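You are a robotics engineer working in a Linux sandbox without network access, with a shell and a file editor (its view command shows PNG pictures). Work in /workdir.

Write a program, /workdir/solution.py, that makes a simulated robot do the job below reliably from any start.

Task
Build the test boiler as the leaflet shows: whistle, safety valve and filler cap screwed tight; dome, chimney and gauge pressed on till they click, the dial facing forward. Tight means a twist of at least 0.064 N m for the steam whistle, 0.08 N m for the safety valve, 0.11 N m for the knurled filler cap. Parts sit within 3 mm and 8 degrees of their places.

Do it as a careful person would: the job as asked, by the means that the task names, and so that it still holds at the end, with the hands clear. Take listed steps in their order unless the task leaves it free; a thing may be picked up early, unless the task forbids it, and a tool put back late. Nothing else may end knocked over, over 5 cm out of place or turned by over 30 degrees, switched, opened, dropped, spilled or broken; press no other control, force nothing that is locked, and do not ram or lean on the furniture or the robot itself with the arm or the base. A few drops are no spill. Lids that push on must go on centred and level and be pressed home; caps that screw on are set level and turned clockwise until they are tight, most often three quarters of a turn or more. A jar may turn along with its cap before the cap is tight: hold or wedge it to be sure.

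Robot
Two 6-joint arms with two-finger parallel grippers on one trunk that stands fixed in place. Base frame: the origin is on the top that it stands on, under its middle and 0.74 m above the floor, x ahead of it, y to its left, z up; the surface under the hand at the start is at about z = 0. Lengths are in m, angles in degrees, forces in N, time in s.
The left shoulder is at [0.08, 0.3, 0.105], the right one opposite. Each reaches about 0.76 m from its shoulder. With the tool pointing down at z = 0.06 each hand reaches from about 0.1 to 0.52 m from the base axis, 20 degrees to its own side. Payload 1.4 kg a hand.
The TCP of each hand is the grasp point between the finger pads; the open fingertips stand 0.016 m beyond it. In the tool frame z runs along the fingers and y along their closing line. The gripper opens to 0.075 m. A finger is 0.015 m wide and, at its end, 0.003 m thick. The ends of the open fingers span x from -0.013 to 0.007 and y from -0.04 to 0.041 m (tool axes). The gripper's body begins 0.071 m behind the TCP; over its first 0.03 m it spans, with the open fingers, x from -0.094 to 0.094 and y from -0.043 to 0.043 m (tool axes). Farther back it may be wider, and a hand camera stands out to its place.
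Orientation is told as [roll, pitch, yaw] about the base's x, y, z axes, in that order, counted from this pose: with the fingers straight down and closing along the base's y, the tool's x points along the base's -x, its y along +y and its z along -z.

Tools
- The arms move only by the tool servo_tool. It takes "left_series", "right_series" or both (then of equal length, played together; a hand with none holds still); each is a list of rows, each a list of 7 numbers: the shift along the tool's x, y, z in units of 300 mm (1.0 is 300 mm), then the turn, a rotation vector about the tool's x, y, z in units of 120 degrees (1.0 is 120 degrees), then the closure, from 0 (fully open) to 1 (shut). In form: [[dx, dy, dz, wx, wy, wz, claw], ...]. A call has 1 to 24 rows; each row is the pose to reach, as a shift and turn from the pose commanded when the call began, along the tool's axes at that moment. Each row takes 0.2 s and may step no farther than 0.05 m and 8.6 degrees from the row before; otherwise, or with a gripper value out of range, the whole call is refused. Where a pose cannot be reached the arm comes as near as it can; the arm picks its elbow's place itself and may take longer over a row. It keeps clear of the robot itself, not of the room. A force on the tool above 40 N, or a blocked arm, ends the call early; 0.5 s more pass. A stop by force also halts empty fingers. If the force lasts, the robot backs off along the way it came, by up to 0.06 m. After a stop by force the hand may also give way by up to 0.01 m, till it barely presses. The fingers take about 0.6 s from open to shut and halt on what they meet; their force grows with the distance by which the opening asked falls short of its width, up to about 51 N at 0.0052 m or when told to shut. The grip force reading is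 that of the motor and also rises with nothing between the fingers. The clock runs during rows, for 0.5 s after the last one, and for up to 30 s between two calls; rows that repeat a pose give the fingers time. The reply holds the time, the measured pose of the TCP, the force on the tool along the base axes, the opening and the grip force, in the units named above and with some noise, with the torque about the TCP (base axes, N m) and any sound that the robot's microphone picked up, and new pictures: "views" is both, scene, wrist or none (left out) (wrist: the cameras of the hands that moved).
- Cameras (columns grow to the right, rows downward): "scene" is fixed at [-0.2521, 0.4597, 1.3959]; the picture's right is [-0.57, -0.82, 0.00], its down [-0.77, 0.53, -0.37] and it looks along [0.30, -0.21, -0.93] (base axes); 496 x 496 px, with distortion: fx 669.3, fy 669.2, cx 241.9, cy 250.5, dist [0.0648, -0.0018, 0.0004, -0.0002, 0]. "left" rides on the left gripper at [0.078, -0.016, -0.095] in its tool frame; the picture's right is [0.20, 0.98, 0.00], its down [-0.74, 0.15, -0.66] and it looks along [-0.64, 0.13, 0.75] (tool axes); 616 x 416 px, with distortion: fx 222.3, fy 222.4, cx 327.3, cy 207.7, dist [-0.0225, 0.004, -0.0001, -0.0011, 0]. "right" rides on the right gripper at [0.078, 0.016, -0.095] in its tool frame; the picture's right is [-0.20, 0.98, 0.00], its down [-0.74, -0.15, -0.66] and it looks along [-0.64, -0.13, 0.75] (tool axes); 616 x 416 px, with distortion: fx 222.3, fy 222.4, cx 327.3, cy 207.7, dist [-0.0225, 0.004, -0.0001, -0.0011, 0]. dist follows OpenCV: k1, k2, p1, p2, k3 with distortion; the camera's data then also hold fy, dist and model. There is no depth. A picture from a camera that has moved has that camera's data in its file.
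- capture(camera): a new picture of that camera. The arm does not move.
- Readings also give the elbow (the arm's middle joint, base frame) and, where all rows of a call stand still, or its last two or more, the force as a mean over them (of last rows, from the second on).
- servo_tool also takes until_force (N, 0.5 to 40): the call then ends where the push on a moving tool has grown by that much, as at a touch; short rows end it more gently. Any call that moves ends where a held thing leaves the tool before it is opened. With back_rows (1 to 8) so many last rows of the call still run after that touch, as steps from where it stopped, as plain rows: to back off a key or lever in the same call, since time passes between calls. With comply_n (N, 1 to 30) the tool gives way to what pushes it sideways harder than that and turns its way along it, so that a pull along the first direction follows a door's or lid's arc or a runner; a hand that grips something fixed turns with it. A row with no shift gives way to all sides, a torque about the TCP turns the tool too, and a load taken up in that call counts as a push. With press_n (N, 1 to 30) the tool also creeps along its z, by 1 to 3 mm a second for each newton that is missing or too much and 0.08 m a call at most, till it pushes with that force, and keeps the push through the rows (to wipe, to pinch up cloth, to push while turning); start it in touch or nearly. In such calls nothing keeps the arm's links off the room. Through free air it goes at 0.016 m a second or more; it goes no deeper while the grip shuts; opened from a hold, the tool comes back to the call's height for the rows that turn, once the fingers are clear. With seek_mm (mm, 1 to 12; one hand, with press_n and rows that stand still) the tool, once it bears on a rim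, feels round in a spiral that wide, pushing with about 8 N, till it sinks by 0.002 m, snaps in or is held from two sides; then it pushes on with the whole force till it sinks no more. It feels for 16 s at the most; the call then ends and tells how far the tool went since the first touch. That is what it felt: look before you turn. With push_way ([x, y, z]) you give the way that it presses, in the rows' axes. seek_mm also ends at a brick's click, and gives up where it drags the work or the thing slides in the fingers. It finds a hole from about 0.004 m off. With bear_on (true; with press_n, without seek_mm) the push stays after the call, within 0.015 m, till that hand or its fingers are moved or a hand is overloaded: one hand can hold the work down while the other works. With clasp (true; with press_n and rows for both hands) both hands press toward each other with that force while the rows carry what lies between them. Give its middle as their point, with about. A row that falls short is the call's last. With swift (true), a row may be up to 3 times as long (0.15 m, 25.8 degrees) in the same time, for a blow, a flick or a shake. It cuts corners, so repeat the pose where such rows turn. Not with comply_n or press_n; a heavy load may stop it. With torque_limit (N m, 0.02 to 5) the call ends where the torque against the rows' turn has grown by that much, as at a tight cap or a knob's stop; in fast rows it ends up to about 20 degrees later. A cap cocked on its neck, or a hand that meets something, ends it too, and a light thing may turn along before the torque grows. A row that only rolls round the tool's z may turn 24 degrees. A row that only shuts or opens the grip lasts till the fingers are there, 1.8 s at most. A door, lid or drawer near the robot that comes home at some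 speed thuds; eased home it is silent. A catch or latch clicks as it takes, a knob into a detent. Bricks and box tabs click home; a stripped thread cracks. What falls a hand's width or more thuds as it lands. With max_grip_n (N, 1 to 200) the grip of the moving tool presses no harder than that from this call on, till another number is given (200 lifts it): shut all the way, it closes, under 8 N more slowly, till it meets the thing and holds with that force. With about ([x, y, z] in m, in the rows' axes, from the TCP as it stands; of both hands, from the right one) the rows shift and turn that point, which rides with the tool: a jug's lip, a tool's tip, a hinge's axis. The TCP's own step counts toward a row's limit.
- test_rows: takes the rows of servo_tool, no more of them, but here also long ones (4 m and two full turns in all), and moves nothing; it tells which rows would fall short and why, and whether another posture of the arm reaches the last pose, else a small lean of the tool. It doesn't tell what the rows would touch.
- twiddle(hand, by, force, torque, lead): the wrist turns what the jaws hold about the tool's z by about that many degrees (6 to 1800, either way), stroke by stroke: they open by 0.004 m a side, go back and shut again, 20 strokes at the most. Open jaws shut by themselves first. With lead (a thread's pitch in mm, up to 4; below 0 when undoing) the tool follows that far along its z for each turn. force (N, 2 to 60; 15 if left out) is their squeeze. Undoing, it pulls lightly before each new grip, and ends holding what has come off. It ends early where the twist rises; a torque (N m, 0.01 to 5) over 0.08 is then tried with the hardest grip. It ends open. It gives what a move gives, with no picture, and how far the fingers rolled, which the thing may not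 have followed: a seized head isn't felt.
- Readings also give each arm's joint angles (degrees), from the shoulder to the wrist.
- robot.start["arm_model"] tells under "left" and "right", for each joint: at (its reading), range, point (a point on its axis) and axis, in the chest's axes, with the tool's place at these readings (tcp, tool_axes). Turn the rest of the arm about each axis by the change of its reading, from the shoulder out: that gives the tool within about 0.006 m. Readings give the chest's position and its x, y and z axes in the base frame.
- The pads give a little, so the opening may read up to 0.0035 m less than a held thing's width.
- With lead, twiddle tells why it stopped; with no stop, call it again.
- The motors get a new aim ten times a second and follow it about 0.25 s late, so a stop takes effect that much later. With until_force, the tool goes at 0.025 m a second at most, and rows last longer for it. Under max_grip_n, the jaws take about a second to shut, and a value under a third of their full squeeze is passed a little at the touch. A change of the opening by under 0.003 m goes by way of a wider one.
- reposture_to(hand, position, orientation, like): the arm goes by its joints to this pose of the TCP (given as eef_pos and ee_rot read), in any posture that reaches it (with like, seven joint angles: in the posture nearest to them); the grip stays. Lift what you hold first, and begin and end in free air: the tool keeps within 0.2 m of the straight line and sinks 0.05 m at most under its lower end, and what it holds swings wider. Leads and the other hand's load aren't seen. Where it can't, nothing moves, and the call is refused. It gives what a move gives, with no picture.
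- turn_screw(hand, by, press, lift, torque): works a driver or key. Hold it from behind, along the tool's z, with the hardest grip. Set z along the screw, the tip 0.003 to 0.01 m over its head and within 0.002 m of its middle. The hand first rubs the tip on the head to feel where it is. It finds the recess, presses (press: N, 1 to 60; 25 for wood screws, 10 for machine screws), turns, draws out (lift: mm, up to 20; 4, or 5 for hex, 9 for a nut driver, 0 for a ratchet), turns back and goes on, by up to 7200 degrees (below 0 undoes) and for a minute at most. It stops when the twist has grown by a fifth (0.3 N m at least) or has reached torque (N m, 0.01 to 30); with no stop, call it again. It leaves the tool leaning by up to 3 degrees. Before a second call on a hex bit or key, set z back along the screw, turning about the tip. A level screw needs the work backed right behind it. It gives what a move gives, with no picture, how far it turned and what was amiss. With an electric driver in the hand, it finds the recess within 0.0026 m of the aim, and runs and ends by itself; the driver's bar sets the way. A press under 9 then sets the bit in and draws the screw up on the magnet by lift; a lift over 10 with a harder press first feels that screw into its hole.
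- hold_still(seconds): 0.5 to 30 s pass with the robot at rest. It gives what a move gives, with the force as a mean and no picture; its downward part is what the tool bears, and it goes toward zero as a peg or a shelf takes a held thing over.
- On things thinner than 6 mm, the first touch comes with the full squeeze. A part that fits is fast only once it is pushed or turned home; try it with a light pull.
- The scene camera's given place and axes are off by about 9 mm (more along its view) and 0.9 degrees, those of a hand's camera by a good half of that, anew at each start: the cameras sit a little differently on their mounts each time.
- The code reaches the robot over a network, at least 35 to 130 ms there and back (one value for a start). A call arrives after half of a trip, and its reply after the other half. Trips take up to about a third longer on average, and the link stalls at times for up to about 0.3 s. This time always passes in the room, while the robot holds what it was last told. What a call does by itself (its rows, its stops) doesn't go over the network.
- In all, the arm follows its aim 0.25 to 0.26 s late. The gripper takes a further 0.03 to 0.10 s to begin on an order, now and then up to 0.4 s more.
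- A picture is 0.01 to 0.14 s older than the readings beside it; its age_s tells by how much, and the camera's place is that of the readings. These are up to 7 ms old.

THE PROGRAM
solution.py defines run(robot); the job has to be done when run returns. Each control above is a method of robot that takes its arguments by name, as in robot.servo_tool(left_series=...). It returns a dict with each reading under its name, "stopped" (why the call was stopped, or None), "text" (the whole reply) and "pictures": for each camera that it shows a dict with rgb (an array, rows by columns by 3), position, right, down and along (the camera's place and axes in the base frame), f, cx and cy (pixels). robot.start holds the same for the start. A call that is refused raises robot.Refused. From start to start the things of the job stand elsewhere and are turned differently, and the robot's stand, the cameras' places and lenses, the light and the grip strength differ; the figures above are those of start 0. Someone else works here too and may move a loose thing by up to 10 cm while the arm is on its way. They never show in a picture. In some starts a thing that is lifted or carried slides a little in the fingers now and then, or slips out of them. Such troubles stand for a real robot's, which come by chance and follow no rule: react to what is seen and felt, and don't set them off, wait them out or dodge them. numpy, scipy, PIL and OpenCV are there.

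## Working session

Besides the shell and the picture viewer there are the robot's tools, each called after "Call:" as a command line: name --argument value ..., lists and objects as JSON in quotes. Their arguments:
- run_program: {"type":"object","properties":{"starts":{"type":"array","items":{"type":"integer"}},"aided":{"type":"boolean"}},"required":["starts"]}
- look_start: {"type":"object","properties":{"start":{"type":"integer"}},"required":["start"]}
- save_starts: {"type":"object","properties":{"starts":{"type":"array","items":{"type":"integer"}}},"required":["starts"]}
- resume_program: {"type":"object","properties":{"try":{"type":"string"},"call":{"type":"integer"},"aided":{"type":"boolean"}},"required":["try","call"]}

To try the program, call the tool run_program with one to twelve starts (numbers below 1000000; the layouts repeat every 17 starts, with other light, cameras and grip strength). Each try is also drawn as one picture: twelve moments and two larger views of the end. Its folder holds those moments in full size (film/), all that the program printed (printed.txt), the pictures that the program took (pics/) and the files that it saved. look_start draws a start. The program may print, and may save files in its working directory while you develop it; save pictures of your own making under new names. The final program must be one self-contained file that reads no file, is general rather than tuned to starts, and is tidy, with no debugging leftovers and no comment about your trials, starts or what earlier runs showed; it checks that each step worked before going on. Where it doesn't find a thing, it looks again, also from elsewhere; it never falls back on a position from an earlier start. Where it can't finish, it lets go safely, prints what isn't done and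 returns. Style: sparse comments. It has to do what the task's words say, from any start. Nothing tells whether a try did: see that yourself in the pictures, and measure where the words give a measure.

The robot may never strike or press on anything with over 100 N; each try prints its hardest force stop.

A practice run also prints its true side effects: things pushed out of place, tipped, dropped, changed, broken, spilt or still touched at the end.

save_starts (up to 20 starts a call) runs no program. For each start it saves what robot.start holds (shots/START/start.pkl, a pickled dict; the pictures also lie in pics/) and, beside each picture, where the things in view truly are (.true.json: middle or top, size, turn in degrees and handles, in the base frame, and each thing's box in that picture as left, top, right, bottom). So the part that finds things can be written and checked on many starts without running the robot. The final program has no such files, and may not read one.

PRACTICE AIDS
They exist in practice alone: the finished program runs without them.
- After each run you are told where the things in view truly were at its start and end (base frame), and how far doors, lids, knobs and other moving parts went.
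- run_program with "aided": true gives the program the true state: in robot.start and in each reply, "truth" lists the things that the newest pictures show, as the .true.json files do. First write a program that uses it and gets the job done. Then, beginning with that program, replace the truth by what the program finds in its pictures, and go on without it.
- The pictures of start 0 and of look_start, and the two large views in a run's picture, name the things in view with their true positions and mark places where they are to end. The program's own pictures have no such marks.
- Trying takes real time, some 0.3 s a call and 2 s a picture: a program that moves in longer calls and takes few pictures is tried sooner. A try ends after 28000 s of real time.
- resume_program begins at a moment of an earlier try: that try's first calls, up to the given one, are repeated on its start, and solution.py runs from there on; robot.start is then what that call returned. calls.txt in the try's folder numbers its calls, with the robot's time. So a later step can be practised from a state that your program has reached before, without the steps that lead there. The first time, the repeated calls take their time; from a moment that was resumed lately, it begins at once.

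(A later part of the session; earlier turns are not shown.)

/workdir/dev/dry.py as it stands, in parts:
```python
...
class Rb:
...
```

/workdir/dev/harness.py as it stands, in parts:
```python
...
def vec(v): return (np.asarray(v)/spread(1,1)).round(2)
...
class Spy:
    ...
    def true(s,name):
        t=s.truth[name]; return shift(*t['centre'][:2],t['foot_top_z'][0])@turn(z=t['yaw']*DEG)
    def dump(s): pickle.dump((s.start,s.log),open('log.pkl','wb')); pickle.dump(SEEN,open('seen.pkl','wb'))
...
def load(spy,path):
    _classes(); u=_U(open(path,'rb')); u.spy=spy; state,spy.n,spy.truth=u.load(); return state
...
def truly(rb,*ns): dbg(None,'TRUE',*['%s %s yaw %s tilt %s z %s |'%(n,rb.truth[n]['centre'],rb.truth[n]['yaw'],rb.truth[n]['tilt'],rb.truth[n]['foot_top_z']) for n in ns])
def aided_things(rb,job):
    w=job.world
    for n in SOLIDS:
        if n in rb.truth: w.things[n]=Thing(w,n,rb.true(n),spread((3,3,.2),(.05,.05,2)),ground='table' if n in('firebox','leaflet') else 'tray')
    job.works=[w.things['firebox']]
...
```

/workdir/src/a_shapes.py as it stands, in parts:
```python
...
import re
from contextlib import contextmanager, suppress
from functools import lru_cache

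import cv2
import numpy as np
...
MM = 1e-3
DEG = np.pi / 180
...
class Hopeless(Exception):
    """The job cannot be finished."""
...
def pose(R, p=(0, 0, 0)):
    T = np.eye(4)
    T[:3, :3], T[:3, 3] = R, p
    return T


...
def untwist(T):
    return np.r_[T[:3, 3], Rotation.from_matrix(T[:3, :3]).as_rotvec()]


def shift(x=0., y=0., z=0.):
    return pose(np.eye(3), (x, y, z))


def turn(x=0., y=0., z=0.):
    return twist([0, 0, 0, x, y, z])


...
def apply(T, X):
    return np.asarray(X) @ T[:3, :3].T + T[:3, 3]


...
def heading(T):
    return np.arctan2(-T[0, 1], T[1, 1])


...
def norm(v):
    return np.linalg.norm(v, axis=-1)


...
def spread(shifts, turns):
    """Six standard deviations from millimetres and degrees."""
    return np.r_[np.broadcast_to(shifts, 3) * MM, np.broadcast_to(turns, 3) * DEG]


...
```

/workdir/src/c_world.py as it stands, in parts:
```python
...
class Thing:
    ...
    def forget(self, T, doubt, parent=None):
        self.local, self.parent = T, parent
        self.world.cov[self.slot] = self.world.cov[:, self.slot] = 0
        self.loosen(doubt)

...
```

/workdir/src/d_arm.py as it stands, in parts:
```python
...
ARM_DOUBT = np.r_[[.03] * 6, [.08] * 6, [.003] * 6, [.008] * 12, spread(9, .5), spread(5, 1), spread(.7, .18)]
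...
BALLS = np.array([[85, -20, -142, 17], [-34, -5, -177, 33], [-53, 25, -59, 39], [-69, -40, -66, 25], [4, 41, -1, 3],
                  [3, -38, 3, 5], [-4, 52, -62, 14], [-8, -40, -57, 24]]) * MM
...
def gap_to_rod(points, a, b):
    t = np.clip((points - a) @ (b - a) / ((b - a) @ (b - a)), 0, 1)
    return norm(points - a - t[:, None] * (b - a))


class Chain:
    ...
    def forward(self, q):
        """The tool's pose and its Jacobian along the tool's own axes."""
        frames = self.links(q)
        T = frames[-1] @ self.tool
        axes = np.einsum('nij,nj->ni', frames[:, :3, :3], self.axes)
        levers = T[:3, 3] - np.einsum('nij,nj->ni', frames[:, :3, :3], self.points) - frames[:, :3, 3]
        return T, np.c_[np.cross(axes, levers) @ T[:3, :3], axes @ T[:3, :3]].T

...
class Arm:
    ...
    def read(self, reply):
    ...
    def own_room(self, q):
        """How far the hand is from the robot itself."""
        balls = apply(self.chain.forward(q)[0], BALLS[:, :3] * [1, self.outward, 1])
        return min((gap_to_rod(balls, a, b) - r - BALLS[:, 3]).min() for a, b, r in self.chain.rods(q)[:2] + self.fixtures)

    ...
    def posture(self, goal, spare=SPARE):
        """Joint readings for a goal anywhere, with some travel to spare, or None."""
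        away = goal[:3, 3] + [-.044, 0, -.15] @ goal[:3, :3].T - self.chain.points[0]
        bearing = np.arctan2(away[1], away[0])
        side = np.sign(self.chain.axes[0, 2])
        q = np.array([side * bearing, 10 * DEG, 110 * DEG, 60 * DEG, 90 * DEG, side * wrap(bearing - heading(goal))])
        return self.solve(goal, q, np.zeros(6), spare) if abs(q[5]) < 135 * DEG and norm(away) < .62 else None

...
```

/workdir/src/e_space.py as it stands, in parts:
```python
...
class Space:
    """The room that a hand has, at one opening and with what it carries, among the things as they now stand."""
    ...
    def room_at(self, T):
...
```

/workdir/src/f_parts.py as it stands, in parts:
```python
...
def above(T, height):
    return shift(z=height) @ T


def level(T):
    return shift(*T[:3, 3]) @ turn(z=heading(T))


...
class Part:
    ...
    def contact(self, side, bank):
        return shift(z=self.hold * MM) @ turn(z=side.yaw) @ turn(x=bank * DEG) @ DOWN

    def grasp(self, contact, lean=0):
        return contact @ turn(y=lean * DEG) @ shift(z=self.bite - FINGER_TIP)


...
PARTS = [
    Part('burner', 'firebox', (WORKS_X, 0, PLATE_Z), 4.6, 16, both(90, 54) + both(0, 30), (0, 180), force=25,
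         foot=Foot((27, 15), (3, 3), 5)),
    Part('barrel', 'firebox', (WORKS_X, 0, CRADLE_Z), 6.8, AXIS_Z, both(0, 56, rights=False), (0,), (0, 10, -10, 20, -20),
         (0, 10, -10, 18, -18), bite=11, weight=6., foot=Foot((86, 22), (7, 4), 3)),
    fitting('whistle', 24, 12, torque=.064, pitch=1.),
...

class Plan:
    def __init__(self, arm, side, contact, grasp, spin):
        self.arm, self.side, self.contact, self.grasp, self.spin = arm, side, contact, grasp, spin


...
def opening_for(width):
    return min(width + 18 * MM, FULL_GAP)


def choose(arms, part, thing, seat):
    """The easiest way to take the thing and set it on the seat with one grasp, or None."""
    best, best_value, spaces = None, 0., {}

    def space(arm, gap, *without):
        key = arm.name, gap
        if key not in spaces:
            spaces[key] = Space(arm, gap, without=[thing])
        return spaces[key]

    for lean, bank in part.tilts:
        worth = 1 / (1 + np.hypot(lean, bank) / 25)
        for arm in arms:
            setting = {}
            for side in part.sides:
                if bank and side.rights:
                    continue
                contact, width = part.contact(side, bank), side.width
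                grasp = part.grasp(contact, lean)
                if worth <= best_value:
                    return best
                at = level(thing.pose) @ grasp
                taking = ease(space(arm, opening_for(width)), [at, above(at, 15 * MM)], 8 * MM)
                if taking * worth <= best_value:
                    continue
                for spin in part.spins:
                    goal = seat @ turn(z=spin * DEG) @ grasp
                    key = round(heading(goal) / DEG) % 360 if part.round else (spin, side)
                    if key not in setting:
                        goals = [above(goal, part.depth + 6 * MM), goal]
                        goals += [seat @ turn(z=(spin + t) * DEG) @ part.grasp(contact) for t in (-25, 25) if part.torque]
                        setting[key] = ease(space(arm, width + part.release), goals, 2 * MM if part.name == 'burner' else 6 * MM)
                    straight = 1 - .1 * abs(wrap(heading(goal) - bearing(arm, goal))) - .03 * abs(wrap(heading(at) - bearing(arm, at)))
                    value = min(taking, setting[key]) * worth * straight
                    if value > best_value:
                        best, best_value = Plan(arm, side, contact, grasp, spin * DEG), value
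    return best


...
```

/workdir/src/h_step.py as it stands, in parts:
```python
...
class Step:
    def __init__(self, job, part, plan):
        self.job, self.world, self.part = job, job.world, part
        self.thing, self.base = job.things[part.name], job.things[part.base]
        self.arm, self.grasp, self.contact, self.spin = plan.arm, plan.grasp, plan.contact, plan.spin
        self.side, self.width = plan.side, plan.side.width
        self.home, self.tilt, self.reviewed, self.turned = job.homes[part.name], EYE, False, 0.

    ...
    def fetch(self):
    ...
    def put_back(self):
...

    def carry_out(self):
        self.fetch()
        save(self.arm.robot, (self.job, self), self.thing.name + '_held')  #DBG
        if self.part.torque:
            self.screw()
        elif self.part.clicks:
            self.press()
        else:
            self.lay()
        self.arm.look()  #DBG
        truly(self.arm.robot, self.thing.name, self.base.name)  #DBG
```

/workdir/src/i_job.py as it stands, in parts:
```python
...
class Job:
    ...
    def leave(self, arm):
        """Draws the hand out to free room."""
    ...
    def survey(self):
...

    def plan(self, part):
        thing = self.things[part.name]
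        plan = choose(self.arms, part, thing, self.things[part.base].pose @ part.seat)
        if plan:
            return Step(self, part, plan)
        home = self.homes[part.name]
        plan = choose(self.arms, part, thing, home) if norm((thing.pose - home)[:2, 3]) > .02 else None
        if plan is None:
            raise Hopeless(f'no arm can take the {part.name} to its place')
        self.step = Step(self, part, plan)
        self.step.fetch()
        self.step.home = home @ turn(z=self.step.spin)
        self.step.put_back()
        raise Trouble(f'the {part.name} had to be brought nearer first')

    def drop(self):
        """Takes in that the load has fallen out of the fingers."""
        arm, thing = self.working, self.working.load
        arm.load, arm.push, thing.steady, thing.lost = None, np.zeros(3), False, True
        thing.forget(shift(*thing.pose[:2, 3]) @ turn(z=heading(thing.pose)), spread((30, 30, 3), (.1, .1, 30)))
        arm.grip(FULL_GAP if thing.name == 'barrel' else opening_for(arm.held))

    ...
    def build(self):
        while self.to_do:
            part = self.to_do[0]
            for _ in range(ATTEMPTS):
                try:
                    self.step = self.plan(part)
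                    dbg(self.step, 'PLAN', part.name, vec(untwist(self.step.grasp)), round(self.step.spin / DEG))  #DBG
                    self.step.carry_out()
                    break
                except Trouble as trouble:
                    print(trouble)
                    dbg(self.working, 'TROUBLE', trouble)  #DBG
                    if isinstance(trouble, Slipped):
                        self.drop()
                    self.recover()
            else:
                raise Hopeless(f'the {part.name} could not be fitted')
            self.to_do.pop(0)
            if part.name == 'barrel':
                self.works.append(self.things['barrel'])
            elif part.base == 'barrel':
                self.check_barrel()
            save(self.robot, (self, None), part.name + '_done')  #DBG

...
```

```bash
cd /workdir; cat > /tmp/t1.py <<'EOF'
import sys
sys.argv=['x']
src=open('/workdir/dev/dry.py').read()
exec(src)
rb=Rb('65'); sp=Spy(rb); job=Job(sp); job.survey()
w=job.world
for p in PARTS[:4]:
    t=job.things[p.name]; t.forget(p.seat,spread(.1,.1),job.things[p.base])
part=PARTS[4]; thing=job.things['cap']; seat=job.things['barrel'].pose@part.seat
arm=job.arms[0]
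print(arm.chain.limits/DEG); print([np.round(np.r_[a,b,r],3) for a,b,r in arm.fixtures])
sp_=Space(arm,opening_for(part.sides[0].width),without=[thing])
for lean in (0,-10,-20,-30,10,20):
    for side in part.sides:
        c=part.contact(side,0); g=part.grasp(c,lean); at=level(thing.pose)@g; q=arm.posture(at)
        if q is not None: 
            balls = apply(arm.chain.forward(q)[0], BALLS[:, :3] * [1, arm.outward, 1])
            print(lean,arm.name,round(heading(at)/DEG),'room %.1f own %.1f'%(sp_.room_at(at)/MM,arm.own_room(q)/MM),(q/DEG).round(),[int(1000*(gap_to_rod(balls, a, b) - r - BALLS[:, 3]).min()) for a, b, r in arm.fixtures], arm.posture(above(at,.015)) is not None)
EOF
OMP_NUM_THREADS=1 python3 /tmp/t1.py; grep -h PLAN runs/0*_start48/dbg.txt | cut -c1-140
```

```text
[[-148.  173.]
 [ -88.  118.]
 [   2.  175.]
 [ -88.   88.]
 [   2.  178.]
 [-118.  118.]]
[array([ 0.02,  0.  ,  0.  , -0.07,  0.  ,  0.3 ,  0.03]), array([ 0.06, -0.37,  0.04,  0.06, -0.23,  0.04,  0.04]), array([ 0.08, -0.3 ,  0.1 ,  0.01, -0.3 ,  0.36,  0.05]), array([ 0.01, -0.3 ,  0.36,  0.16, -0.3 ,  0.56,  0.05]), array([ 0.16, -0.3 ,  0.56,  0.3 , -0.3 ,  0.36,  0.08])]
0 left 14 room 7.1 own -1.8 [76. 60. 37. 83. 90. 90.] [146, 32, -1, 138, 117] False
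0 left 29 room 8.0 own -20.1 [ 77.  55.  47.  79.  90. 106.] [141, 36, -20, 136, 123] True
0 left 164 room 8.0 own -30.0 [  86.   53.   49.   78.   90. -110.] [104, -29, 4, 132, 132] True
0 left 179 room 8.0 own -32.6 [ 86.  58.  40.  82.  90. -95.] [112, -32, -6, 126, 144] False
-10 left -91 room 7.2 own -22.4 [82. 61. 33. 76. 88. -9.] [112, -1, -22, 135, 138] True
-10 left -76 room 7.2 own -23.8 [81. 61. 33. 76. 91.  5.] [95, -6, -23, 134, 137] True
-10 left -61 room 7.2 own -15.2 [81. 61. 33. 76. 93. 20.] [90, -8, -15, 134, 136] True
-10 left -46 room 7.2 own -6.4 [81. 61. 33. 78. 96. 34.] [97, -6, 0, 134, 135] True
-10 left -31 room 7.2 own -1.2 [80. 61. 33. 79. 98. 49.] [115, -1, 7, 135, 134] False
-10 left -16 room 7.2 own 6.0 [80. 61. 33. 82. 99. 64.] [141, 5, 6, 135, 133] False
-10 left -151 room 7.2 own -17.5 [ 83.  61.  33.  82.  81. -68.] [141, -9, -17, 138, 139] False
-10 left -136 room 7.2 own -15.4 [ 83.  61.  33.  80.  82. -53.] [141, -1, -15, 137, 139] False
-10 left -121 room 7.2 own -8.6 [ 82.  61.  33.  78.  84. -38.] [144, -4, -8, 136, 139] False
-10 left -106 room 7.2 own -11.8 [ 82.  61.  33.  77.  86. -24.] [136, -2, -11, 135, 138] True
-20 left -91 room 6.6 own -6.6 [81. 45. 64. 51. 87. -9.] [96, 4, -6, 154, 154] True
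-20 left -76 room 6.6 own -11.7 [82. 45. 64. 51. 92.  5.] [73, -3, -11, 149, 158] True
-20 left -61 room 6.6 own -10.0 [82. 45. 63. 53. 97. 20.] [65, -9, -10, 143, 161] True
-20 left -46 room 6.6 own -11.3 [ 83.  47.  60.  57. 102.  35.] [74, -11, -2, 137, 162] True
-20 left -31 room 6.6 own -9.2 [ 83.  49.  55.  63. 106.  50.] [98, -9, 9, 131, 162] True
-20 left -16 room 6.6 own -3.7 [ 83.  53.  49.  70. 108.  66.] [130, -3, 5, 126, 160] True
-20 left -1 room 6.6 own 4.0 [ 84.  58.  39.  80. 110.  82.] [138, 3, 4, 122, 157] False
-20 left -166 room 2.7 own -6.8 [ 79.  60.  36.  83.  70. -87.] [135, -2, -6, 163, 124] False
-20 left -151 room 6.1 own -6.2 [ 79.  54.  46.  73.  71. -71.] [143, 3, -6, 164, 130] True
-20 left -136 room 6.6 own -2.2 [ 80.  50.  54.  65.  73. -55.] [139, 10, -2, 164, 137] True
-20 left -121 room 2.7 own 4.5 [ 80.  48.  59.  58.  77. -39.] [138, 7, 4, 162, 143] True
-20 left -106 room 2.7 own 3.7 [ 80.  46.  62.  54.  82. -24.] [127, 6, 3, 158, 149] True
-30 left -91 room 6.2 own 6.3 [80. 35. 83. 32. 85. -9.] [83, 6, 10, 179, 176] True
-30 left -76 room 6.2 own -0.5 [82. 35. 84. 32. 93.  5.] [54, 0, 2, 170, 184] True
-30 left -61 room 6.2 own -9.6 [ 84.  36.  82.  34. 101.  20.] [43, -9, 0, 160, 190] True
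-30 left -46 room 6.2 own -15.7 [ 85.  38.  77.  40. 108.  35.] [56, -15, 0, 148, 193] True
-30 left -31 room 6.2 own -17.2 [ 86.  42.  70.  50. 114.  51.] [86, -17, 5, 137, 193] True
-30 left -16 room 6.2 own -13.9 [ 87.  48.  59.  62. 118.  68.] [124, -13, 5, 126, 189] True
-30 left -1 room 6.2 own -7.0 [ 87.  56.  43.  78. 120.  85.] [130, -6, 1, 117, 184] True
-30 left -166 room -0.9 own 3.2 [ 76.  60.  37.  83.  60. -90.] [140, 10, 3, 192, 118] False
-30 left -151 room 6.0 own 6.8 [ 76.  50.  55.  66.  61. -73.] [144, 15, 6, 194, 130] True
-30 left -136 room 6.2 own 12.2 [ 76.  44.  67.  53.  64. -56.] [137, 21, 12, 194, 142] True
-30 left -121 room 1.4 own 18.8 [ 77.  39.  75.  43.  70. -39.] [133, 19, 18, 191, 155] True
-30 left -106 room -0.5 own 14.9 [ 79.  36.  81.  36.  77. -24.] [119, 14, 20, 186, 166] True
10 left 14 room 0.6 own 8.6 [73. 60. 39. 82. 80. 87.] [151, 33, 8, 136, 112] False
10 left 29 room 4.3 own 1.7 [ 73.  51.  56.  71.  80. 102.] [142, 38, 1, 137, 123] True
10 left 164 room 7.1 own -39.5 [  90.   49.   59.   69.  100. -107.] [94, -39, 2, 133, 136] True
10 left 179 room 7.1 own -45.9 [ 90.  57.  44.  78. 100. -91.] [106, -45, -2, 122, 145] True
20 left 14 room -5.6 own 28.2 [70. 62. 39. 81. 70. 83.] [154, 34, 28, 145, 115] False
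20 left 29 room -2.7 own 28.6 [70. 49. 62. 65. 70. 99.] [144, 39, 28, 147, 131] True
20 left 164 room 6.5 own -47.1 [  93.   47.   66.   62.  109. -104.] [86, -47, 3, 142, 148] True
20 left 179 room 6.5 own -58.8 [ 93.  58.  47.  76. 110. -88.] [102, -58, -1, 128, 154] True
```

```bash
cd /workdir; cat > /tmp/t2.py <<'EOF'
import pickle,json,glob,os,re
L={}
for d in glob.glob('/workdir/shots/*'):
    i=int(d.split('/')[-1])
    for f in glob.glob(d+'/pics/000_*.true.json'):
        for t in json.load(open(f))['things']: L.setdefault(i%17,{}).setdefault(t['name'],t)
for d in glob.glob('/workdir/runs/031_*'):
    i=int(d.split('start')[-1])
    if not os.path.exists(d+'/log.pkl'): continue
    st,log=pickle.load(open(d+'/log.pkl','rb'))
    for r in [st]+[l[2] for l in log]:
        for t in r.get('truth') or []: L.setdefault(i%17,{}).setdefault(t['name'],t)
pickle.dump(L,open('/workdir/dev/layouts.pkl','wb'))
N={'ceramic burner':'burner','copper boiler barrel':'barrel','steam whistle':'whistle','safety valve':'valve','knurled filler cap':'cap','brass steam dome':'dome','black chimney':'chimney','pressure gauge':'gauge','boiler firebox':'firebox','boiler leaflet':'leaflet'}
for k in sorted(L):
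    T={N.get(n,n):t for n,t in L[k].items()}
    print(k,' '.join('%s(%d,%d)'%(n[:3],T[n]['centre'][0]*1000,T[n]['centre'][1]*1000) if n in T else n.upper()+'?' for n in ('burner','barrel','whistle','valve','cap','dome','chimney','gauge')),T.get('gauge',{}).get('yaw'))
print(set(n for k in L for n in L[k]))
print([t for n,t in L[0].items() if 'tray' in n])
EOF
python3 /tmp/t2.py
```

```text
0 bur(133,445) bar(207,495) whi(141,-21) val(136,-87) cap(131,-153) dom(217,-27) chi(211,-93) gau(206,-159) -95.0
1 bur(133,445) bar(207,495) whi(137,-39) val(137,-105) cap(137,-171) dom(213,-39) chi(213,-105) gau(213,-171) -90.0
2 bur(133,445) bar(207,495) whi(147,-46) val(136,-111) cap(125,-176) dom(222,-60) chi(211,-125) gau(199,-190) -100.0
3 bur(133,445) bar(207,495) whi(137,-39) val(137,-105) cap(137,-171) dom(213,-39) chi(213,-105) gau(213,-171) -90.0
4 bur(133,445) bar(207,495) whi(137,-39) val(137,-105) cap(137,-171) dom(213,-39) chi(213,-105) gau(213,-171) -90.0
5 bur(135,43) bar(211,90) whi(167,-429) val(142,-490) cap(118,-551) dom(238,-457) chi(213,-518) gau(188,-580) -112.0
6 bur(133,445) bar(207,495) whi(137,-39) val(137,-105) cap(137,-171) dom(213,-39) chi(213,-105) gau(213,-171) -90.0
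7 bur(120,44) bar(197,89) whi(137,-439) val(137,-505) cap(137,-571) dom(213,-439) chi(213,-505) gau(213,-571) -90.0
8 bur(133,445) bar(207,495) whi(138,-46) val(137,-112) cap(136,-178) dom(214,-46) chi(213,-112) gau(212,-178) -91.0
9 bur(133,445) bar(207,495) whi(135,-49) val(137,-115) cap(139,-181) dom(211,-47) chi(213,-113) gau(215,-179) -88.0
10 bur(133,45) bar(207,95) whi(145,-462) val(139,-527) cap(132,-593) dom(221,-469) chi(214,-535) gau(208,-601) -96.0
11 bur(133,45) bar(207,95) whi(170,-434) val(142,-493) cap(114,-553) dom(239,-466) chi(211,-526) gau(183,-586) -115.0
12 bur(133,45) bar(207,95) whi(153,-448) val(139,-513) cap(125,-577) dom(227,-464) chi(213,-528) gau(200,-593) -102.0
13 bur(133,445) bar(207,495) whi(137,-39) val(137,-105) cap(137,-171) dom(213,-39) chi(213,-105) gau(213,-171) -90.0
14 bur(133,445) bar(207,495) whi(136,-63) val(135,-129) cap(135,-195) dom(212,-63) chi(211,-129) gau(210,-195) -91.0
15 bur(133,45) bar(207,95) whi(153,-448) val(140,-513) cap(126,-578) dom(228,-464) chi(214,-528) gau(201,-593) -102.0
16 bur(133,445) bar(207,495) whi(152,-10) val(140,-75) cap(127,-139) dom(227,-25) chi(214,-89) gau(202,-154) -101.0
{'boiler leaflet', 'safety valve', 'black chimney', 'ceramic burner', 'blue sock', 'boiler firebox', 'shallow white tray', 'shallow cream tray', 'copper boiler barrel', 'yellow duster', 'pressure gauge', 'steam whistle', 'brass steam dome', 'knurled filler cap'}
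[{'name': 'shallow cream tray', 'centre': [0.175, 0.495, 0.007], 'size': [0.27, 0.17, 0.013], 'yaw': -90.0, 'tilt': 0, 'foot_top_z': [0.0, 0.013], 'box': [40, 266, 189, 388]}, {'name': 'shallow white tray', 'centre': [0.174, -0.09, 0.007], 'size': [0.22, 0.17, 0.013], 'yaw': -95.0, 'tilt': 0, 'foot_top_z': [0.0, 0.013], 'box': [300, 177, 420, 273]}]
```

```bash
cd /workdir; python3 - <<'EOF'
import pickle
L=pickle.load(open('dev/layouts.pkl','rb'))
for k in sorted(L):
    print(k,[(n,t['centre'],t['size']) for n,t in L[k].items() if 'sock' in n or 'duster' in n], L[k]['boiler firebox']['centre'][:2], L[k].get('boiler leaflet',{}).get('centre'), L[k].get('boiler leaflet',{}).get('yaw'))
EOF
```

```text
Traceback (most recent call last):
  File "<stdin>", line 4, in <module>
KeyError: 'size'
```

```bash
cd /workdir; python3 - <<'EOF'
import pickle
L=pickle.load(open('dev/layouts.pkl','rb'))
for k in sorted(L):
    print(k,[{a:b for a,b in t.items() if a!='box'} for n,t in L[k].items() if 'sock' in n or 'duster' in n], L[k]['boiler firebox']['centre'][:2], L[k].get('boiler leaflet',{}).get('centre'), L[k].get('boiler leaflet',{}).get('yaw'))
EOF
```

```text
0 [{'name': 'yellow duster', 'centre': [0.562, 0.524, 0.019], 'corners': [[0.485, 0.549, 0.007], [0.496, 0.428, 0.013], [0.647, 0.46, 0.019], [0.603, 0.625, 0.015]], 'top_z': 0.056, 'own_corners': [[0.654, 0.587, 0.015], [0.647, 0.48, 0.003], [0.454, 0.465, 0.005], [0.603, 0.625, 0.015]], 'lies_open': 0.3}, {'name': 'blue sock', 'centre': [0.4, 0.669, 0.003], 'corners': [[0.223, 0.717, 0.006], [0.233, 0.66, 0.005], [0.594, 0.684, 0.003], [0.557, 0.75, 0.006]], 'top_z': 0.01, 'own_corners': [[0.219, 0.713, 0.006], [0.394, 0.585, 0.002], [0.594, 0.684, 0.003], [0.557, 0.75, 0.006]], 'lies_open': 1.0, 'neck': [0.372, 0.681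, 0.002]}] [0.185, 0.195] [0.427, 0.205, 0.133] -90.0
1 [{'name': 'yellow duster', 'centre': [0.562, 0.524, 0.019], 'corners': [[0.485, 0.549, 0.007], [0.496, 0.428, 0.013], [0.647, 0.46, 0.019], [0.603, 0.625, 0.015]], 'top_z': 0.056, 'own_corners': [[0.654, 0.587, 0.015], [0.647, 0.48, 0.003], [0.454, 0.465, 0.005], [0.603, 0.625, 0.015]], 'lies_open': 0.3}, {'name': 'blue sock', 'centre': [0.4, 0.669, 0.003], 'corners': [[0.223, 0.717, 0.006], [0.233, 0.66, 0.005], [0.594, 0.684, 0.003], [0.557, 0.75, 0.006]], 'top_z': 0.01, 'own_corners': [[0.219, 0.713, 0.006], [0.394, 0.585, 0.002], [0.594, 0.684, 0.003], [0.557, 0.75, 0.006]], 'lies_open': 1.0, 'neck': [0.372, 0.681, 0.002]}] [0.185, 0.195] [0.452, 0.172, 0.133] -80.0
2 [{'name': 'yellow duster', 'centre': [0.562, 0.524, 0.019], 'corners': [[0.485, 0.549, 0.007], [0.496, 0.428, 0.013], [0.647, 0.46, 0.019], [0.603, 0.625, 0.015]], 'top_z': 0.056, 'own_corners': [[0.654, 0.587, 0.015], [0.647, 0.48, 0.003], [0.454, 0.465, 0.005], [0.603, 0.625, 0.015]], 'lies_open': 0.3}, {'name': 'blue sock', 'centre': [0.4, 0.669, 0.003], 'corners': [[0.223, 0.717, 0.006], [0.233, 0.66, 0.005], [0.594, 0.684, 0.003], [0.557, 0.75, 0.006]], 'top_z': 0.01, 'own_corners': [[0.219, 0.713, 0.006], [0.394, 0.585, 0.002], [0.594, 0.684, 0.003], [0.557, 0.75, 0.006]], 'lies_open': 1.0, 'neck': [0.372, 0.681, 0.002]}] [0.185, 0.195] [0.438, 0.175, 0.133] -98.0
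3 [{'name': 'yellow duster', 'centre': [0.562, 0.524, 0.019], 'corners': [[0.485, 0.549, 0.007], [0.496, 0.428, 0.013], [0.647, 0.46, 0.019], [0.603, 0.625, 0.015]], 'top_z': 0.056, 'own_corners': [[0.654, 0.587, 0.015], [0.647, 0.48, 0.003], [0.454, 0.465, 0.005], [0.603, 0.625, 0.015]], 'lies_open': 0.3}, {'name': 'blue sock', 'centre': [0.4, 0.669, 0.003], 'corners': [[0.223, 0.717, 0.006], [0.233, 0.66, 0.005], [0.594, 0.684, 0.003], [0.557, 0.75, 0.006]], 'top_z': 0.01, 'own_corners': [[0.219, 0.713, 0.006], [0.394, 0.585, 0.002], [0.594, 0.684, 0.003], [0.557, 0.75, 0.006]], 'lies_open': 1.0, 'neck': [0.372, 0.681, 0.002]}] [0.185, 0.195] [0.405, 0.199, 0.133] -88.0
4 [{'name': 'yellow duster', 'centre': [0.562, 0.524, 0.019], 'corners': [[0.485, 0.549, 0.007], [0.496, 0.428, 0.013], [0.647, 0.46, 0.019], [0.603, 0.625, 0.015]], 'top_z': 0.056, 'own_corners': [[0.654, 0.587, 0.015], [0.647, 0.48, 0.003], [0.454, 0.465, 0.005], [0.603, 0.625, 0.015]], 'lies_open': 0.3}, {'name': 'blue sock', 'centre': [0.4, 0.669, 0.003], 'corners': [[0.223, 0.717, 0.006], [0.233, 0.66, 0.005], [0.594, 0.684, 0.003], [0.557, 0.75, 0.006]], 'top_z': 0.01, 'own_corners': [[0.219, 0.713, 0.006], [0.394, 0.585, 0.002], [0.594, 0.684, 0.003], [0.557, 0.75, 0.006]], 'lies_open': 1.0, 'neck': [0.372, 0.681, 0.002]}] [0.185, 0.195] [0.414, 0.161, 0.133] -99.0
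5 [{'name': 'blue sock', 'centre': [0.4, 0.269, 0.003], 'corners': [[0.223, 0.317, 0.006], [0.233, 0.26, 0.005], [0.594, 0.284, 0.003], [0.557, 0.35, 0.006]], 'top_z': 0.01, 'own_corners': [[0.219, 0.313, 0.006], [0.394, 0.185, 0.002], [0.594, 0.284, 0.003], [0.557, 0.35, 0.006]], 'lies_open': 1.0, 'neck': [0.372, 0.281, 0.002]}, {'name': 'yellow duster', 'centre': [0.562, 0.124, 0.019], 'corners': [[0.485, 0.149, 0.007], [0.496, 0.028, 0.013], [0.647, 0.06, 0.019], [0.603, 0.225, 0.015]], 'top_z': 0.056, 'own_corners': [[0.654, 0.187, 0.015], [0.647, 0.08, 0.003], [0.454, 0.065, 0.005], [0.603, 0.225, 0.015]], 'lies_open': 0.3}] [0.185, -0.205] [0.442, -0.242, 0.133] -92.0
6 [{'name': 'yellow duster', 'centre': [0.562, 0.524, 0.019], 'corners': [[0.485, 0.549, 0.007], [0.496, 0.428, 0.013], [0.647, 0.46, 0.019], [0.603, 0.625, 0.015]], 'top_z': 0.056, 'own_corners': [[0.654, 0.587, 0.015], [0.647, 0.48, 0.003], [0.454, 0.465, 0.005], [0.603, 0.625, 0.015]], 'lies_open': 0.3}, {'name': 'blue sock', 'centre': [0.4, 0.669, 0.003], 'corners': [[0.223, 0.717, 0.006], [0.233, 0.66, 0.005], [0.594, 0.684, 0.003], [0.557, 0.75, 0.006]], 'top_z': 0.01, 'own_corners': [[0.219, 0.713, 0.006], [0.394, 0.585, 0.002], [0.594, 0.684, 0.003], [0.557, 0.75, 0.006]], 'lies_open': 1.0, 'neck': [0.372, 0.681, 0.002]}] [0.185, 0.195] [0.452, 0.176, 0.133] -93.0
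7 [{'name': 'blue sock', 'centre': [0.4, 0.269, 0.003], 'corners': [[0.223, 0.317, 0.006], [0.233, 0.26, 0.005], [0.594, 0.284, 0.003], [0.557, 0.35, 0.006]], 'top_z': 0.01, 'own_corners': [[0.219, 0.313, 0.006], [0.394, 0.185, 0.002], [0.594, 0.284, 0.003], [0.557, 0.35, 0.006]], 'lies_open': 1.0, 'neck': [0.372, 0.281, 0.002]}, {'name': 'yellow duster', 'centre': [0.562, 0.124, 0.019], 'corners': [[0.485, 0.149, 0.007], [0.496, 0.028, 0.013], [0.647, 0.06, 0.019], [0.603, 0.225, 0.015]], 'top_z': 0.056, 'own_corners': [[0.654, 0.187, 0.015], [0.647, 0.08, 0.003], [0.454, 0.065, 0.005], [0.603, 0.225, 0.015]], 'lies_open': 0.3}] [0.185, -0.205] [0.413, -0.232, 0.133] -88.0
8 [{'name': 'yellow duster', 'centre': [0.562, 0.524, 0.019], 'corners': [[0.485, 0.549, 0.007], [0.496, 0.428, 0.013], [0.647, 0.46, 0.019], [0.603, 0.625, 0.015]], 'top_z': 0.056, 'own_corners': [[0.654, 0.587, 0.015], [0.647, 0.48, 0.003], [0.454, 0.465, 0.005], [0.603, 0.625, 0.015]], 'lies_open': 0.3}, {'name': 'blue sock', 'centre': [0.4, 0.669, 0.003], 'corners': [[0.223, 0.717, 0.006], [0.233, 0.66, 0.005], [0.594, 0.684, 0.003], [0.557, 0.75, 0.006]], 'top_z': 0.01, 'own_corners': [[0.219, 0.713, 0.006], [0.394, 0.585, 0.002], [0.594, 0.684, 0.003], [0.557, 0.75, 0.006]], 'lies_open': 1.0, 'neck': [0.372, 0.681, 0.002]}] [0.185, 0.195] [0.45, 0.193, 0.133] -104.0
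9 [{'name': 'yellow duster', 'centre': [0.562, 0.524, 0.019], 'corners': [[0.485, 0.549, 0.007], [0.496, 0.428, 0.013], [0.647, 0.46, 0.019], [0.603, 0.625, 0.015]], 'top_z': 0.056, 'own_corners': [[0.654, 0.587, 0.015], [0.647, 0.48, 0.003], [0.454, 0.465, 0.005], [0.603, 0.625, 0.015]], 'lies_open': 0.3}, {'name': 'blue sock', 'centre': [0.4, 0.669, 0.003], 'corners': [[0.223, 0.717, 0.006], [0.233, 0.66, 0.005], [0.594, 0.684, 0.003], [0.557, 0.75, 0.006]], 'top_z': 0.01, 'own_corners': [[0.219, 0.713, 0.006], [0.394, 0.585, 0.002], [0.594, 0.684, 0.003], [0.557, 0.75, 0.006]], 'lies_open': 1.0, 'neck': [0.372, 0.681, 0.002]}] [0.185, 0.195] [0.413, 0.177, 0.133] -99.0
10 [{'name': 'blue sock', 'centre': [0.4, 0.269, 0.003], 'corners': [[0.223, 0.317, 0.006], [0.233, 0.26, 0.005], [0.594, 0.284, 0.003], [0.557, 0.35, 0.006]], 'top_z': 0.01, 'own_corners': [[0.219, 0.313, 0.006], [0.394, 0.185, 0.002], [0.594, 0.284, 0.003], [0.557, 0.35, 0.006]], 'lies_open': 1.0, 'neck': [0.372, 0.281, 0.002]}, {'name': 'yellow duster', 'centre': [0.562, 0.124, 0.019], 'corners': [[0.485, 0.149, 0.007], [0.496, 0.028, 0.013], [0.647, 0.06, 0.019], [0.603, 0.225, 0.015]], 'top_z': 0.056, 'own_corners': [[0.654, 0.187, 0.015], [0.647, 0.08, 0.003], [0.454, 0.065, 0.005], [0.603, 0.225, 0.015]], 'lies_open': 0.3}] [0.185, -0.205] None None
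11 [{'name': 'blue sock', 'centre': [0.4, 0.269, 0.003], 'corners': [[0.223, 0.317, 0.006], [0.233, 0.26, 0.005], [0.594, 0.284, 0.003], [0.557, 0.35, 0.006]], 'top_z': 0.01, 'own_corners': [[0.219, 0.313, 0.006], [0.394, 0.185, 0.002], [0.594, 0.284, 0.003], [0.557, 0.35, 0.006]], 'lies_open': 1.0, 'neck': [0.372, 0.281, 0.002]}, {'name': 'yellow duster', 'centre': [0.562, 0.124, 0.019], 'corners': [[0.485, 0.149, 0.007], [0.496, 0.028, 0.013], [0.647, 0.06, 0.019], [0.603, 0.225, 0.015]], 'top_z': 0.056, 'own_corners': [[0.654, 0.187, 0.015], [0.647, 0.08, 0.003], [0.454, 0.065, 0.005], [0.603, 0.225, 0.015]], 'lies_open': 0.3}] [0.185, -0.205] [0.46, -0.241, 0.133] -95.0
12 [{'name': 'blue sock', 'centre': [0.4, 0.269, 0.003], 'corners': [[0.223, 0.317, 0.006], [0.233, 0.26, 0.005], [0.594, 0.284, 0.003], [0.557, 0.35, 0.006]], 'top_z': 0.01, 'own_corners': [[0.219, 0.313, 0.006], [0.394, 0.185, 0.002], [0.594, 0.284, 0.003], [0.557, 0.35, 0.006]], 'lies_open': 1.0, 'neck': [0.372, 0.281, 0.002]}, {'name': 'yellow duster', 'centre': [0.562, 0.124, 0.019], 'corners': [[0.485, 0.149, 0.007], [0.496, 0.028, 0.013], [0.647, 0.06, 0.019], [0.603, 0.225, 0.015]], 'top_z': 0.056, 'own_corners': [[0.654, 0.187, 0.015], [0.647, 0.08, 0.003], [0.454, 0.065, 0.005], [0.603, 0.225, 0.015]], 'lies_open': 0.3}] [0.185, -0.205] [0.429, -0.244, 0.133] -90.0
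13 [{'name': 'yellow duster', 'centre': [0.562, 0.524, 0.019], 'corners': [[0.485, 0.549, 0.007], [0.496, 0.428, 0.013], [0.647, 0.46, 0.019], [0.603, 0.625, 0.015]], 'top_z': 0.056, 'own_corners': [[0.654, 0.587, 0.015], [0.647, 0.48, 0.003], [0.454, 0.465, 0.005], [0.603, 0.625, 0.015]], 'lies_open': 0.3}, {'name': 'blue sock', 'centre': [0.4, 0.669, 0.003], 'corners': [[0.223, 0.717, 0.006], [0.233, 0.66, 0.005], [0.594, 0.684, 0.003], [0.557, 0.75, 0.006]], 'top_z': 0.01, 'own_corners': [[0.219, 0.713, 0.006], [0.394, 0.585, 0.002], [0.594, 0.684, 0.003], [0.557, 0.75, 0.006]], 'lies_open': 1.0, 'neck': [0.372, 0.681, 0.002]}] [0.185, 0.195] [0.433, 0.188, 0.133] -93.0
14 [{'name': 'yellow duster', 'centre': [0.562, 0.524, 0.019], 'corners': [[0.485, 0.549, 0.007], [0.496, 0.428, 0.013], [0.647, 0.46, 0.019], [0.603, 0.625, 0.015]], 'top_z': 0.056, 'own_corners': [[0.654, 0.587, 0.015], [0.647, 0.48, 0.003], [0.454, 0.465, 0.005], [0.603, 0.625, 0.015]], 'lies_open': 0.3}, {'name': 'blue sock', 'centre': [0.4, 0.669, 0.003], 'corners': [[0.223, 0.717, 0.006], [0.233, 0.66, 0.005], [0.594, 0.684, 0.003], [0.557, 0.75, 0.006]], 'top_z': 0.01, 'own_corners': [[0.219, 0.713, 0.006], [0.394, 0.585, 0.002], [0.594, 0.684, 0.003], [0.557, 0.75, 0.006]], 'lies_open': 1.0, 'neck': [0.372, 0.681, 0.002]}] [0.185, 0.195] [0.441, 0.172, 0.133] -82.0
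15 [{'name': 'blue sock', 'centre': [0.4, 0.269, 0.003], 'corners': [[0.223, 0.317, 0.006], [0.233, 0.26, 0.005], [0.594, 0.284, 0.003], [0.557, 0.35, 0.006]], 'top_z': 0.01, 'own_corners': [[0.219, 0.313, 0.006], [0.394, 0.185, 0.002], [0.594, 0.284, 0.003], [0.557, 0.35, 0.006]], 'lies_open': 1.0, 'neck': [0.372, 0.281, 0.002]}, {'name': 'yellow duster', 'centre': [0.562, 0.124, 0.019], 'corners': [[0.485, 0.149, 0.007], [0.496, 0.028, 0.013], [0.647, 0.06, 0.019], [0.603, 0.225, 0.015]], 'top_z': 0.056, 'own_corners': [[0.654, 0.187, 0.015], [0.647, 0.08, 0.003], [0.454, 0.065, 0.005], [0.603, 0.225, 0.015]], 'lies_open': 0.3}] [0.185, -0.205] [0.43, -0.214, 0.133] -96.0
16 [{'name': 'yellow duster', 'centre': [0.562, 0.524, 0.019], 'corners': [[0.485, 0.549, 0.007], [0.496, 0.428, 0.013], [0.647, 0.46, 0.019], [0.603, 0.625, 0.015]], 'top_z': 0.056, 'own_corners': [[0.654, 0.587, 0.015], [0.647, 0.48, 0.003], [0.454, 0.465, 0.005], [0.603, 0.625, 0.015]], 'lies_open': 0.3}, {'name': 'blue sock', 'centre': [0.4, 0.669, 0.003], 'corners': [[0.223, 0.717, 0.006], [0.233, 0.66, 0.005], [0.594, 0.684, 0.003], [0.557, 0.75, 0.006]], 'top_z': 0.01, 'own_corners': [[0.219, 0.713, 0.006], [0.394, 0.585, 0.002], [0.594, 0.684, 0.003], [0.557, 0.75, 0.006]], 'lies_open': 1.0, 'neck': [0.372, 0.681, 0.002]}] [0.185, 0.195] [0.429, 0.171, 0.133] -98.0
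```

```bash
cd /workdir; cat dev/ed.py; python3 - <<'EOF'
import sys; sys.path.insert(0,'dev')
from ed import *
s=open('src/f_parts.py').read()
s=s.replace('''class Plan:
    def __init__(self, arm, side, contact, grasp, spin):
        self.arm, self.side, self.contact, self.grasp, self.spin = arm, side, contact, grasp, spin
''','''Plan = namedtuple('Plan', 'arm side contact grasp spin value')
''')
s=s.replace('''def choose(arms, part, thing, seat):
    """The easiest way to take the thing and set it on the seat with one grasp, or None."""
    best, best_value, spaces = None, 0., {}

    def space(arm, gap, *without):
        key = arm.name, gap
        if key not in spaces:
            spaces[key] = Space(arm, gap, without=[thing])
        return spaces[key]
''','''def choose(arms, part, start, seat, best_value=0.):
    """The easiest way to take the part from the start to the seat with one grasp, or None if none beats the value."""
    best = None

    @lru_cache(None)
    def space(arm, gap):
        return Space(arm, gap, without=[arm.world.things[part.name]])
''')
s=s.replace("at = level(thing.pose) @ grasp","at = level(start) @ grasp")
s=s.replace("Plan(arm, side, contact, grasp, spin * DEG), value","Plan(arm, side, contact, grasp, spin * DEG, value), value")
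open('src/f_parts.py','w').write(s)
s=open('src/a_shapes.py').read()
s=s.replace("from contextlib import","from collections import namedtuple\nfrom contextlib import").replace("from functools import lru_cache\n","from functools import lru_cache\nfrom itertools import combinations_with_replacement\n")
open('src/a_shapes.py','w').write(s)
s=open('src/i_job.py').read()
a=s.index("    def plan(self, part):"); b=s.index("    def drop(self):")
s=s[:a]+'''    def stopovers(self, part):
        """Free places on the part's tray, at or between those where things stood at first, nearest to the firebox first."""
        homes = [self.homes[other.name][:3, 3] for other in PARTS if other is part or not (other.foot or part.foot)]
        taken = np.array([thing.pose[:3, 3] for thing in self.things.values() if thing.name != part.name])
        places = [(a + b) / 2 for a, b in combinations_with_replacement(homes, 2) if norm(a - b) < .11]
        for place in sorted(places, key=lambda place: norm(place - self.works[0].pose[:3, 3])):
            if norm(taken - place).min() > .04:
                for yaw in (0, 45, -45, 90, -90, 180) if part.name == 'gauge' else (0,):
                    yield shift(*place) @ turn(z=heading(self.homes[part.name]) + yaw * DEG)

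    def plan(self, part):
        """The step that seats the part; if no grasp serves well, the part is first moved to a better place."""
        start, seat = self.things[part.name].pose, self.things[part.base].pose @ part.seat
        plan, stopover = choose(self.arms, part, start, seat), None
        value = 2 * plan.value if plan else 0.
        for place in self.stopovers(part) if value < .1 else ():
            first = choose(self.arms, part, start, place, value)
            second = first and choose(self.arms, part, place @ turn(z=first.spin), seat, value)
            if second:
                plan, stopover, value = first, place @ turn(z=first.spin), min(first.value, second.value)
            if value > .25:
                break
        if plan is None:
            raise Hopeless(f'no arm can take the {part.name} to its place')
        return Step(self, part, plan, stopover)

'''+s[b:]
s=s.replace('''                    self.step.carry_out()
                    break
''','''                    if self.step.carry_out():
                        break
''')
s=s.replace("round(self.step.spin / DEG))  #DBG","round(self.step.spin / DEG), 'relay' if self.step.stopover is not None else '')  #DBG")
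open('src/i_job.py','w').write(s)
s=open('src/h_step.py').read()
s=s.replace('''    def __init__(self, job, part, plan):
        self.job, self.world, self.part = job, job.world, part
''','''    def __init__(self, job, part, plan, stopover):
        self.job, self.world, self.part, self.stopover = job, job.world, part, stopover
''')
s=s.replace('''    def carry_out(self):
        self.fetch()
''','''    def carry_out(self):
        """Tells whether the part is now in its seat, and not just at a stopover."""
        self.fetch()
        if self.stopover is not None:
            self.home = self.stopover
            self.put_back()
            self.job.leave(self.arm)
            return False
''')
s=s.replace('''        truly(self.arm.robot, self.thing.name, self.base.name)  #DBG
''','''        truly(self.arm.robot, self.thing.name, self.base.name)  #DBG
        return True
''')
open('src/h_step.py','w').write(s)
EOF
./build.sh dev/harness.py
cat > dev/plans.py <<'EOF'
# plan values for all layouts under random arm errors: plans.py SEED LAYOUTS...
import sys
args=sys.argv[1:]; sys.argv=['x']
exec(open('/workdir/dev/dry.py').read())
L=pickle.load(open('/workdir/dev/layouts.pkl','rb')); rng=np.random.default_rng(int(args[0]))
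for k in map(int,args[1:]):
    rb=Rb('0'); T=dict(L[k]); T.setdefault('boiler leaflet',L[5]['boiler leaflet']); rb.start['truth']=list(T.values()); sp=Spy(rb); job=Job(sp); aided_things(sp,job)
    job.homes={n:level(t.pose) for n,t in job.things.items()}
    for a in job.arms: a.errors=rng.normal(size=48)*ARM_DOUBT*(.8 if args[0]!='0' else 0)
    out=[]; _c=choose
    for p in PARTS:
        t0=time.time(); t=job.things[p.name]; pl=choose(job.arms,p,t.pose,job.things[p.base].pose@p.seat); txt='%s %s%.2f'%(p.name[:3],pl.arm.name[0],pl.value) if pl else p.name[:3]+' NONE'
        if not pl or pl.value<.05:
            try: s=job.plan(p); txt+='->%s%s(%.0fs)'%(s.arm.name[0],None if s.stopover is None else vec(untwist(s.stopover))[[0,1,5]].round(),time.time()-t0)
            except Hopeless: txt+='->HOPELESS'
        out.append(txt); t.forget(p.seat,spread(.1,.1),job.things[p.base])
    print(k,' '.join(out),flush=True)
EOF
export OMP_NUM_THREADS=1; (timeout 560 python3 dev/plans.py 0 0 1 2 5 7 8 9 10 11 12 14 16 > /tmp/o0 2>&1 &  timeout 560 python3 dev/plans.py 1 0 1 2 5 7 8 9 10 11 12 14 16 5 7 10 11 12 14 9 2 > /tmp/o5 2>&1; wait); cat /tmp/o0; echo; cat /tmp/o5
```

```text
def sub(f,a,b):
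    f='/workdir/'+f; s=open(f).read(); assert s.count(a)==1,(f,a,s.count(a)); open(f,'w').write(s.replace(a,b))
def cut(f,a,b,new):
    f='/workdir/'+f; s=open(f).read(); assert s.count(a)==1,(f,a,s.count(a)); i=s.index(a); j=s.index(b,i+1) if b else len(s); open(f,'w').write(s[:i]+new+s[j:])
0 bur l0.73 bar l0.22 whi l0.66 val l0.99 cap l0.67 dom l0.61 chi l0.69 gau l0.68
1 bur l0.73 bar l0.22 whi l0.67 val l0.98 cap l0.66 dom l0.61 chi l0.69 gau r0.53
2 bur l0.73 bar l0.22 whi l0.67 val l0.72 cap l0.30 dom l0.61 chi l0.69 gau r0.43
5 bur r0.74 bar r0.90 whi r0.97 val r0.66 cap r0.36 dom r0.58 chi r0.99 gau r0.04->rNone(104s)
7 bur r0.74 bar r0.90 whi r0.92 val r0.66 cap r0.36 dom r0.58 chi r0.99 gau r0.04->rNone(117s)
8 bur l0.73 bar l0.22 whi l0.67 val l0.98 cap l0.24 dom l0.61 chi l0.69 gau r0.53
9 bur l0.73 bar l0.22 whi l0.67 val l0.98 cap l0.33 dom l0.61 chi l0.69 gau r0.53
10 bur r0.74 bar r0.90 whi r0.98 val r0.66 cap r0.36 dom r0.58 chi r0.99 gau r0.01->r[ 218. -502. -141.](126s)
11 bur r0.74 bar r0.90 whi r0.98 val r0.66 cap r0.36 dom r0.58 chi r0.99 gau r0.04->rNone(127s)

0 bur l0.48 bar NONE->HOPELESS whi NONE->HOPELESS val l0.70 cap l0.66 dom l0.35 chi l0.23 gau l0.68
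1 bur l0.24 bar l0.25 whi l0.67 val l0.98 cap l0.62 dom l0.61 chi l0.69 gau r0.53
2 bur l0.04->lNone(1s) bar l0.02->lNone(1s) whi NONE->HOPELESS val l0.71 cap l0.24 dom l0.36 chi l0.51 gau r0.53
5 bur r0.74 bar r0.90 whi r0.79 val r0.72 cap r0.03->rNone(35s) dom r0.58 chi r0.99 gau NONE->HOPELESS
7 bur r0.73 bar r0.90 whi r0.85 val NONE->HOPELESS cap NONE->HOPELESS dom r0.57 chi r0.99 gau NONE->HOPELESS
8 bur l0.73 bar l0.39 whi l0.93 val l0.94 cap l0.70 dom l0.61 chi l0.96 gau r0.53
```

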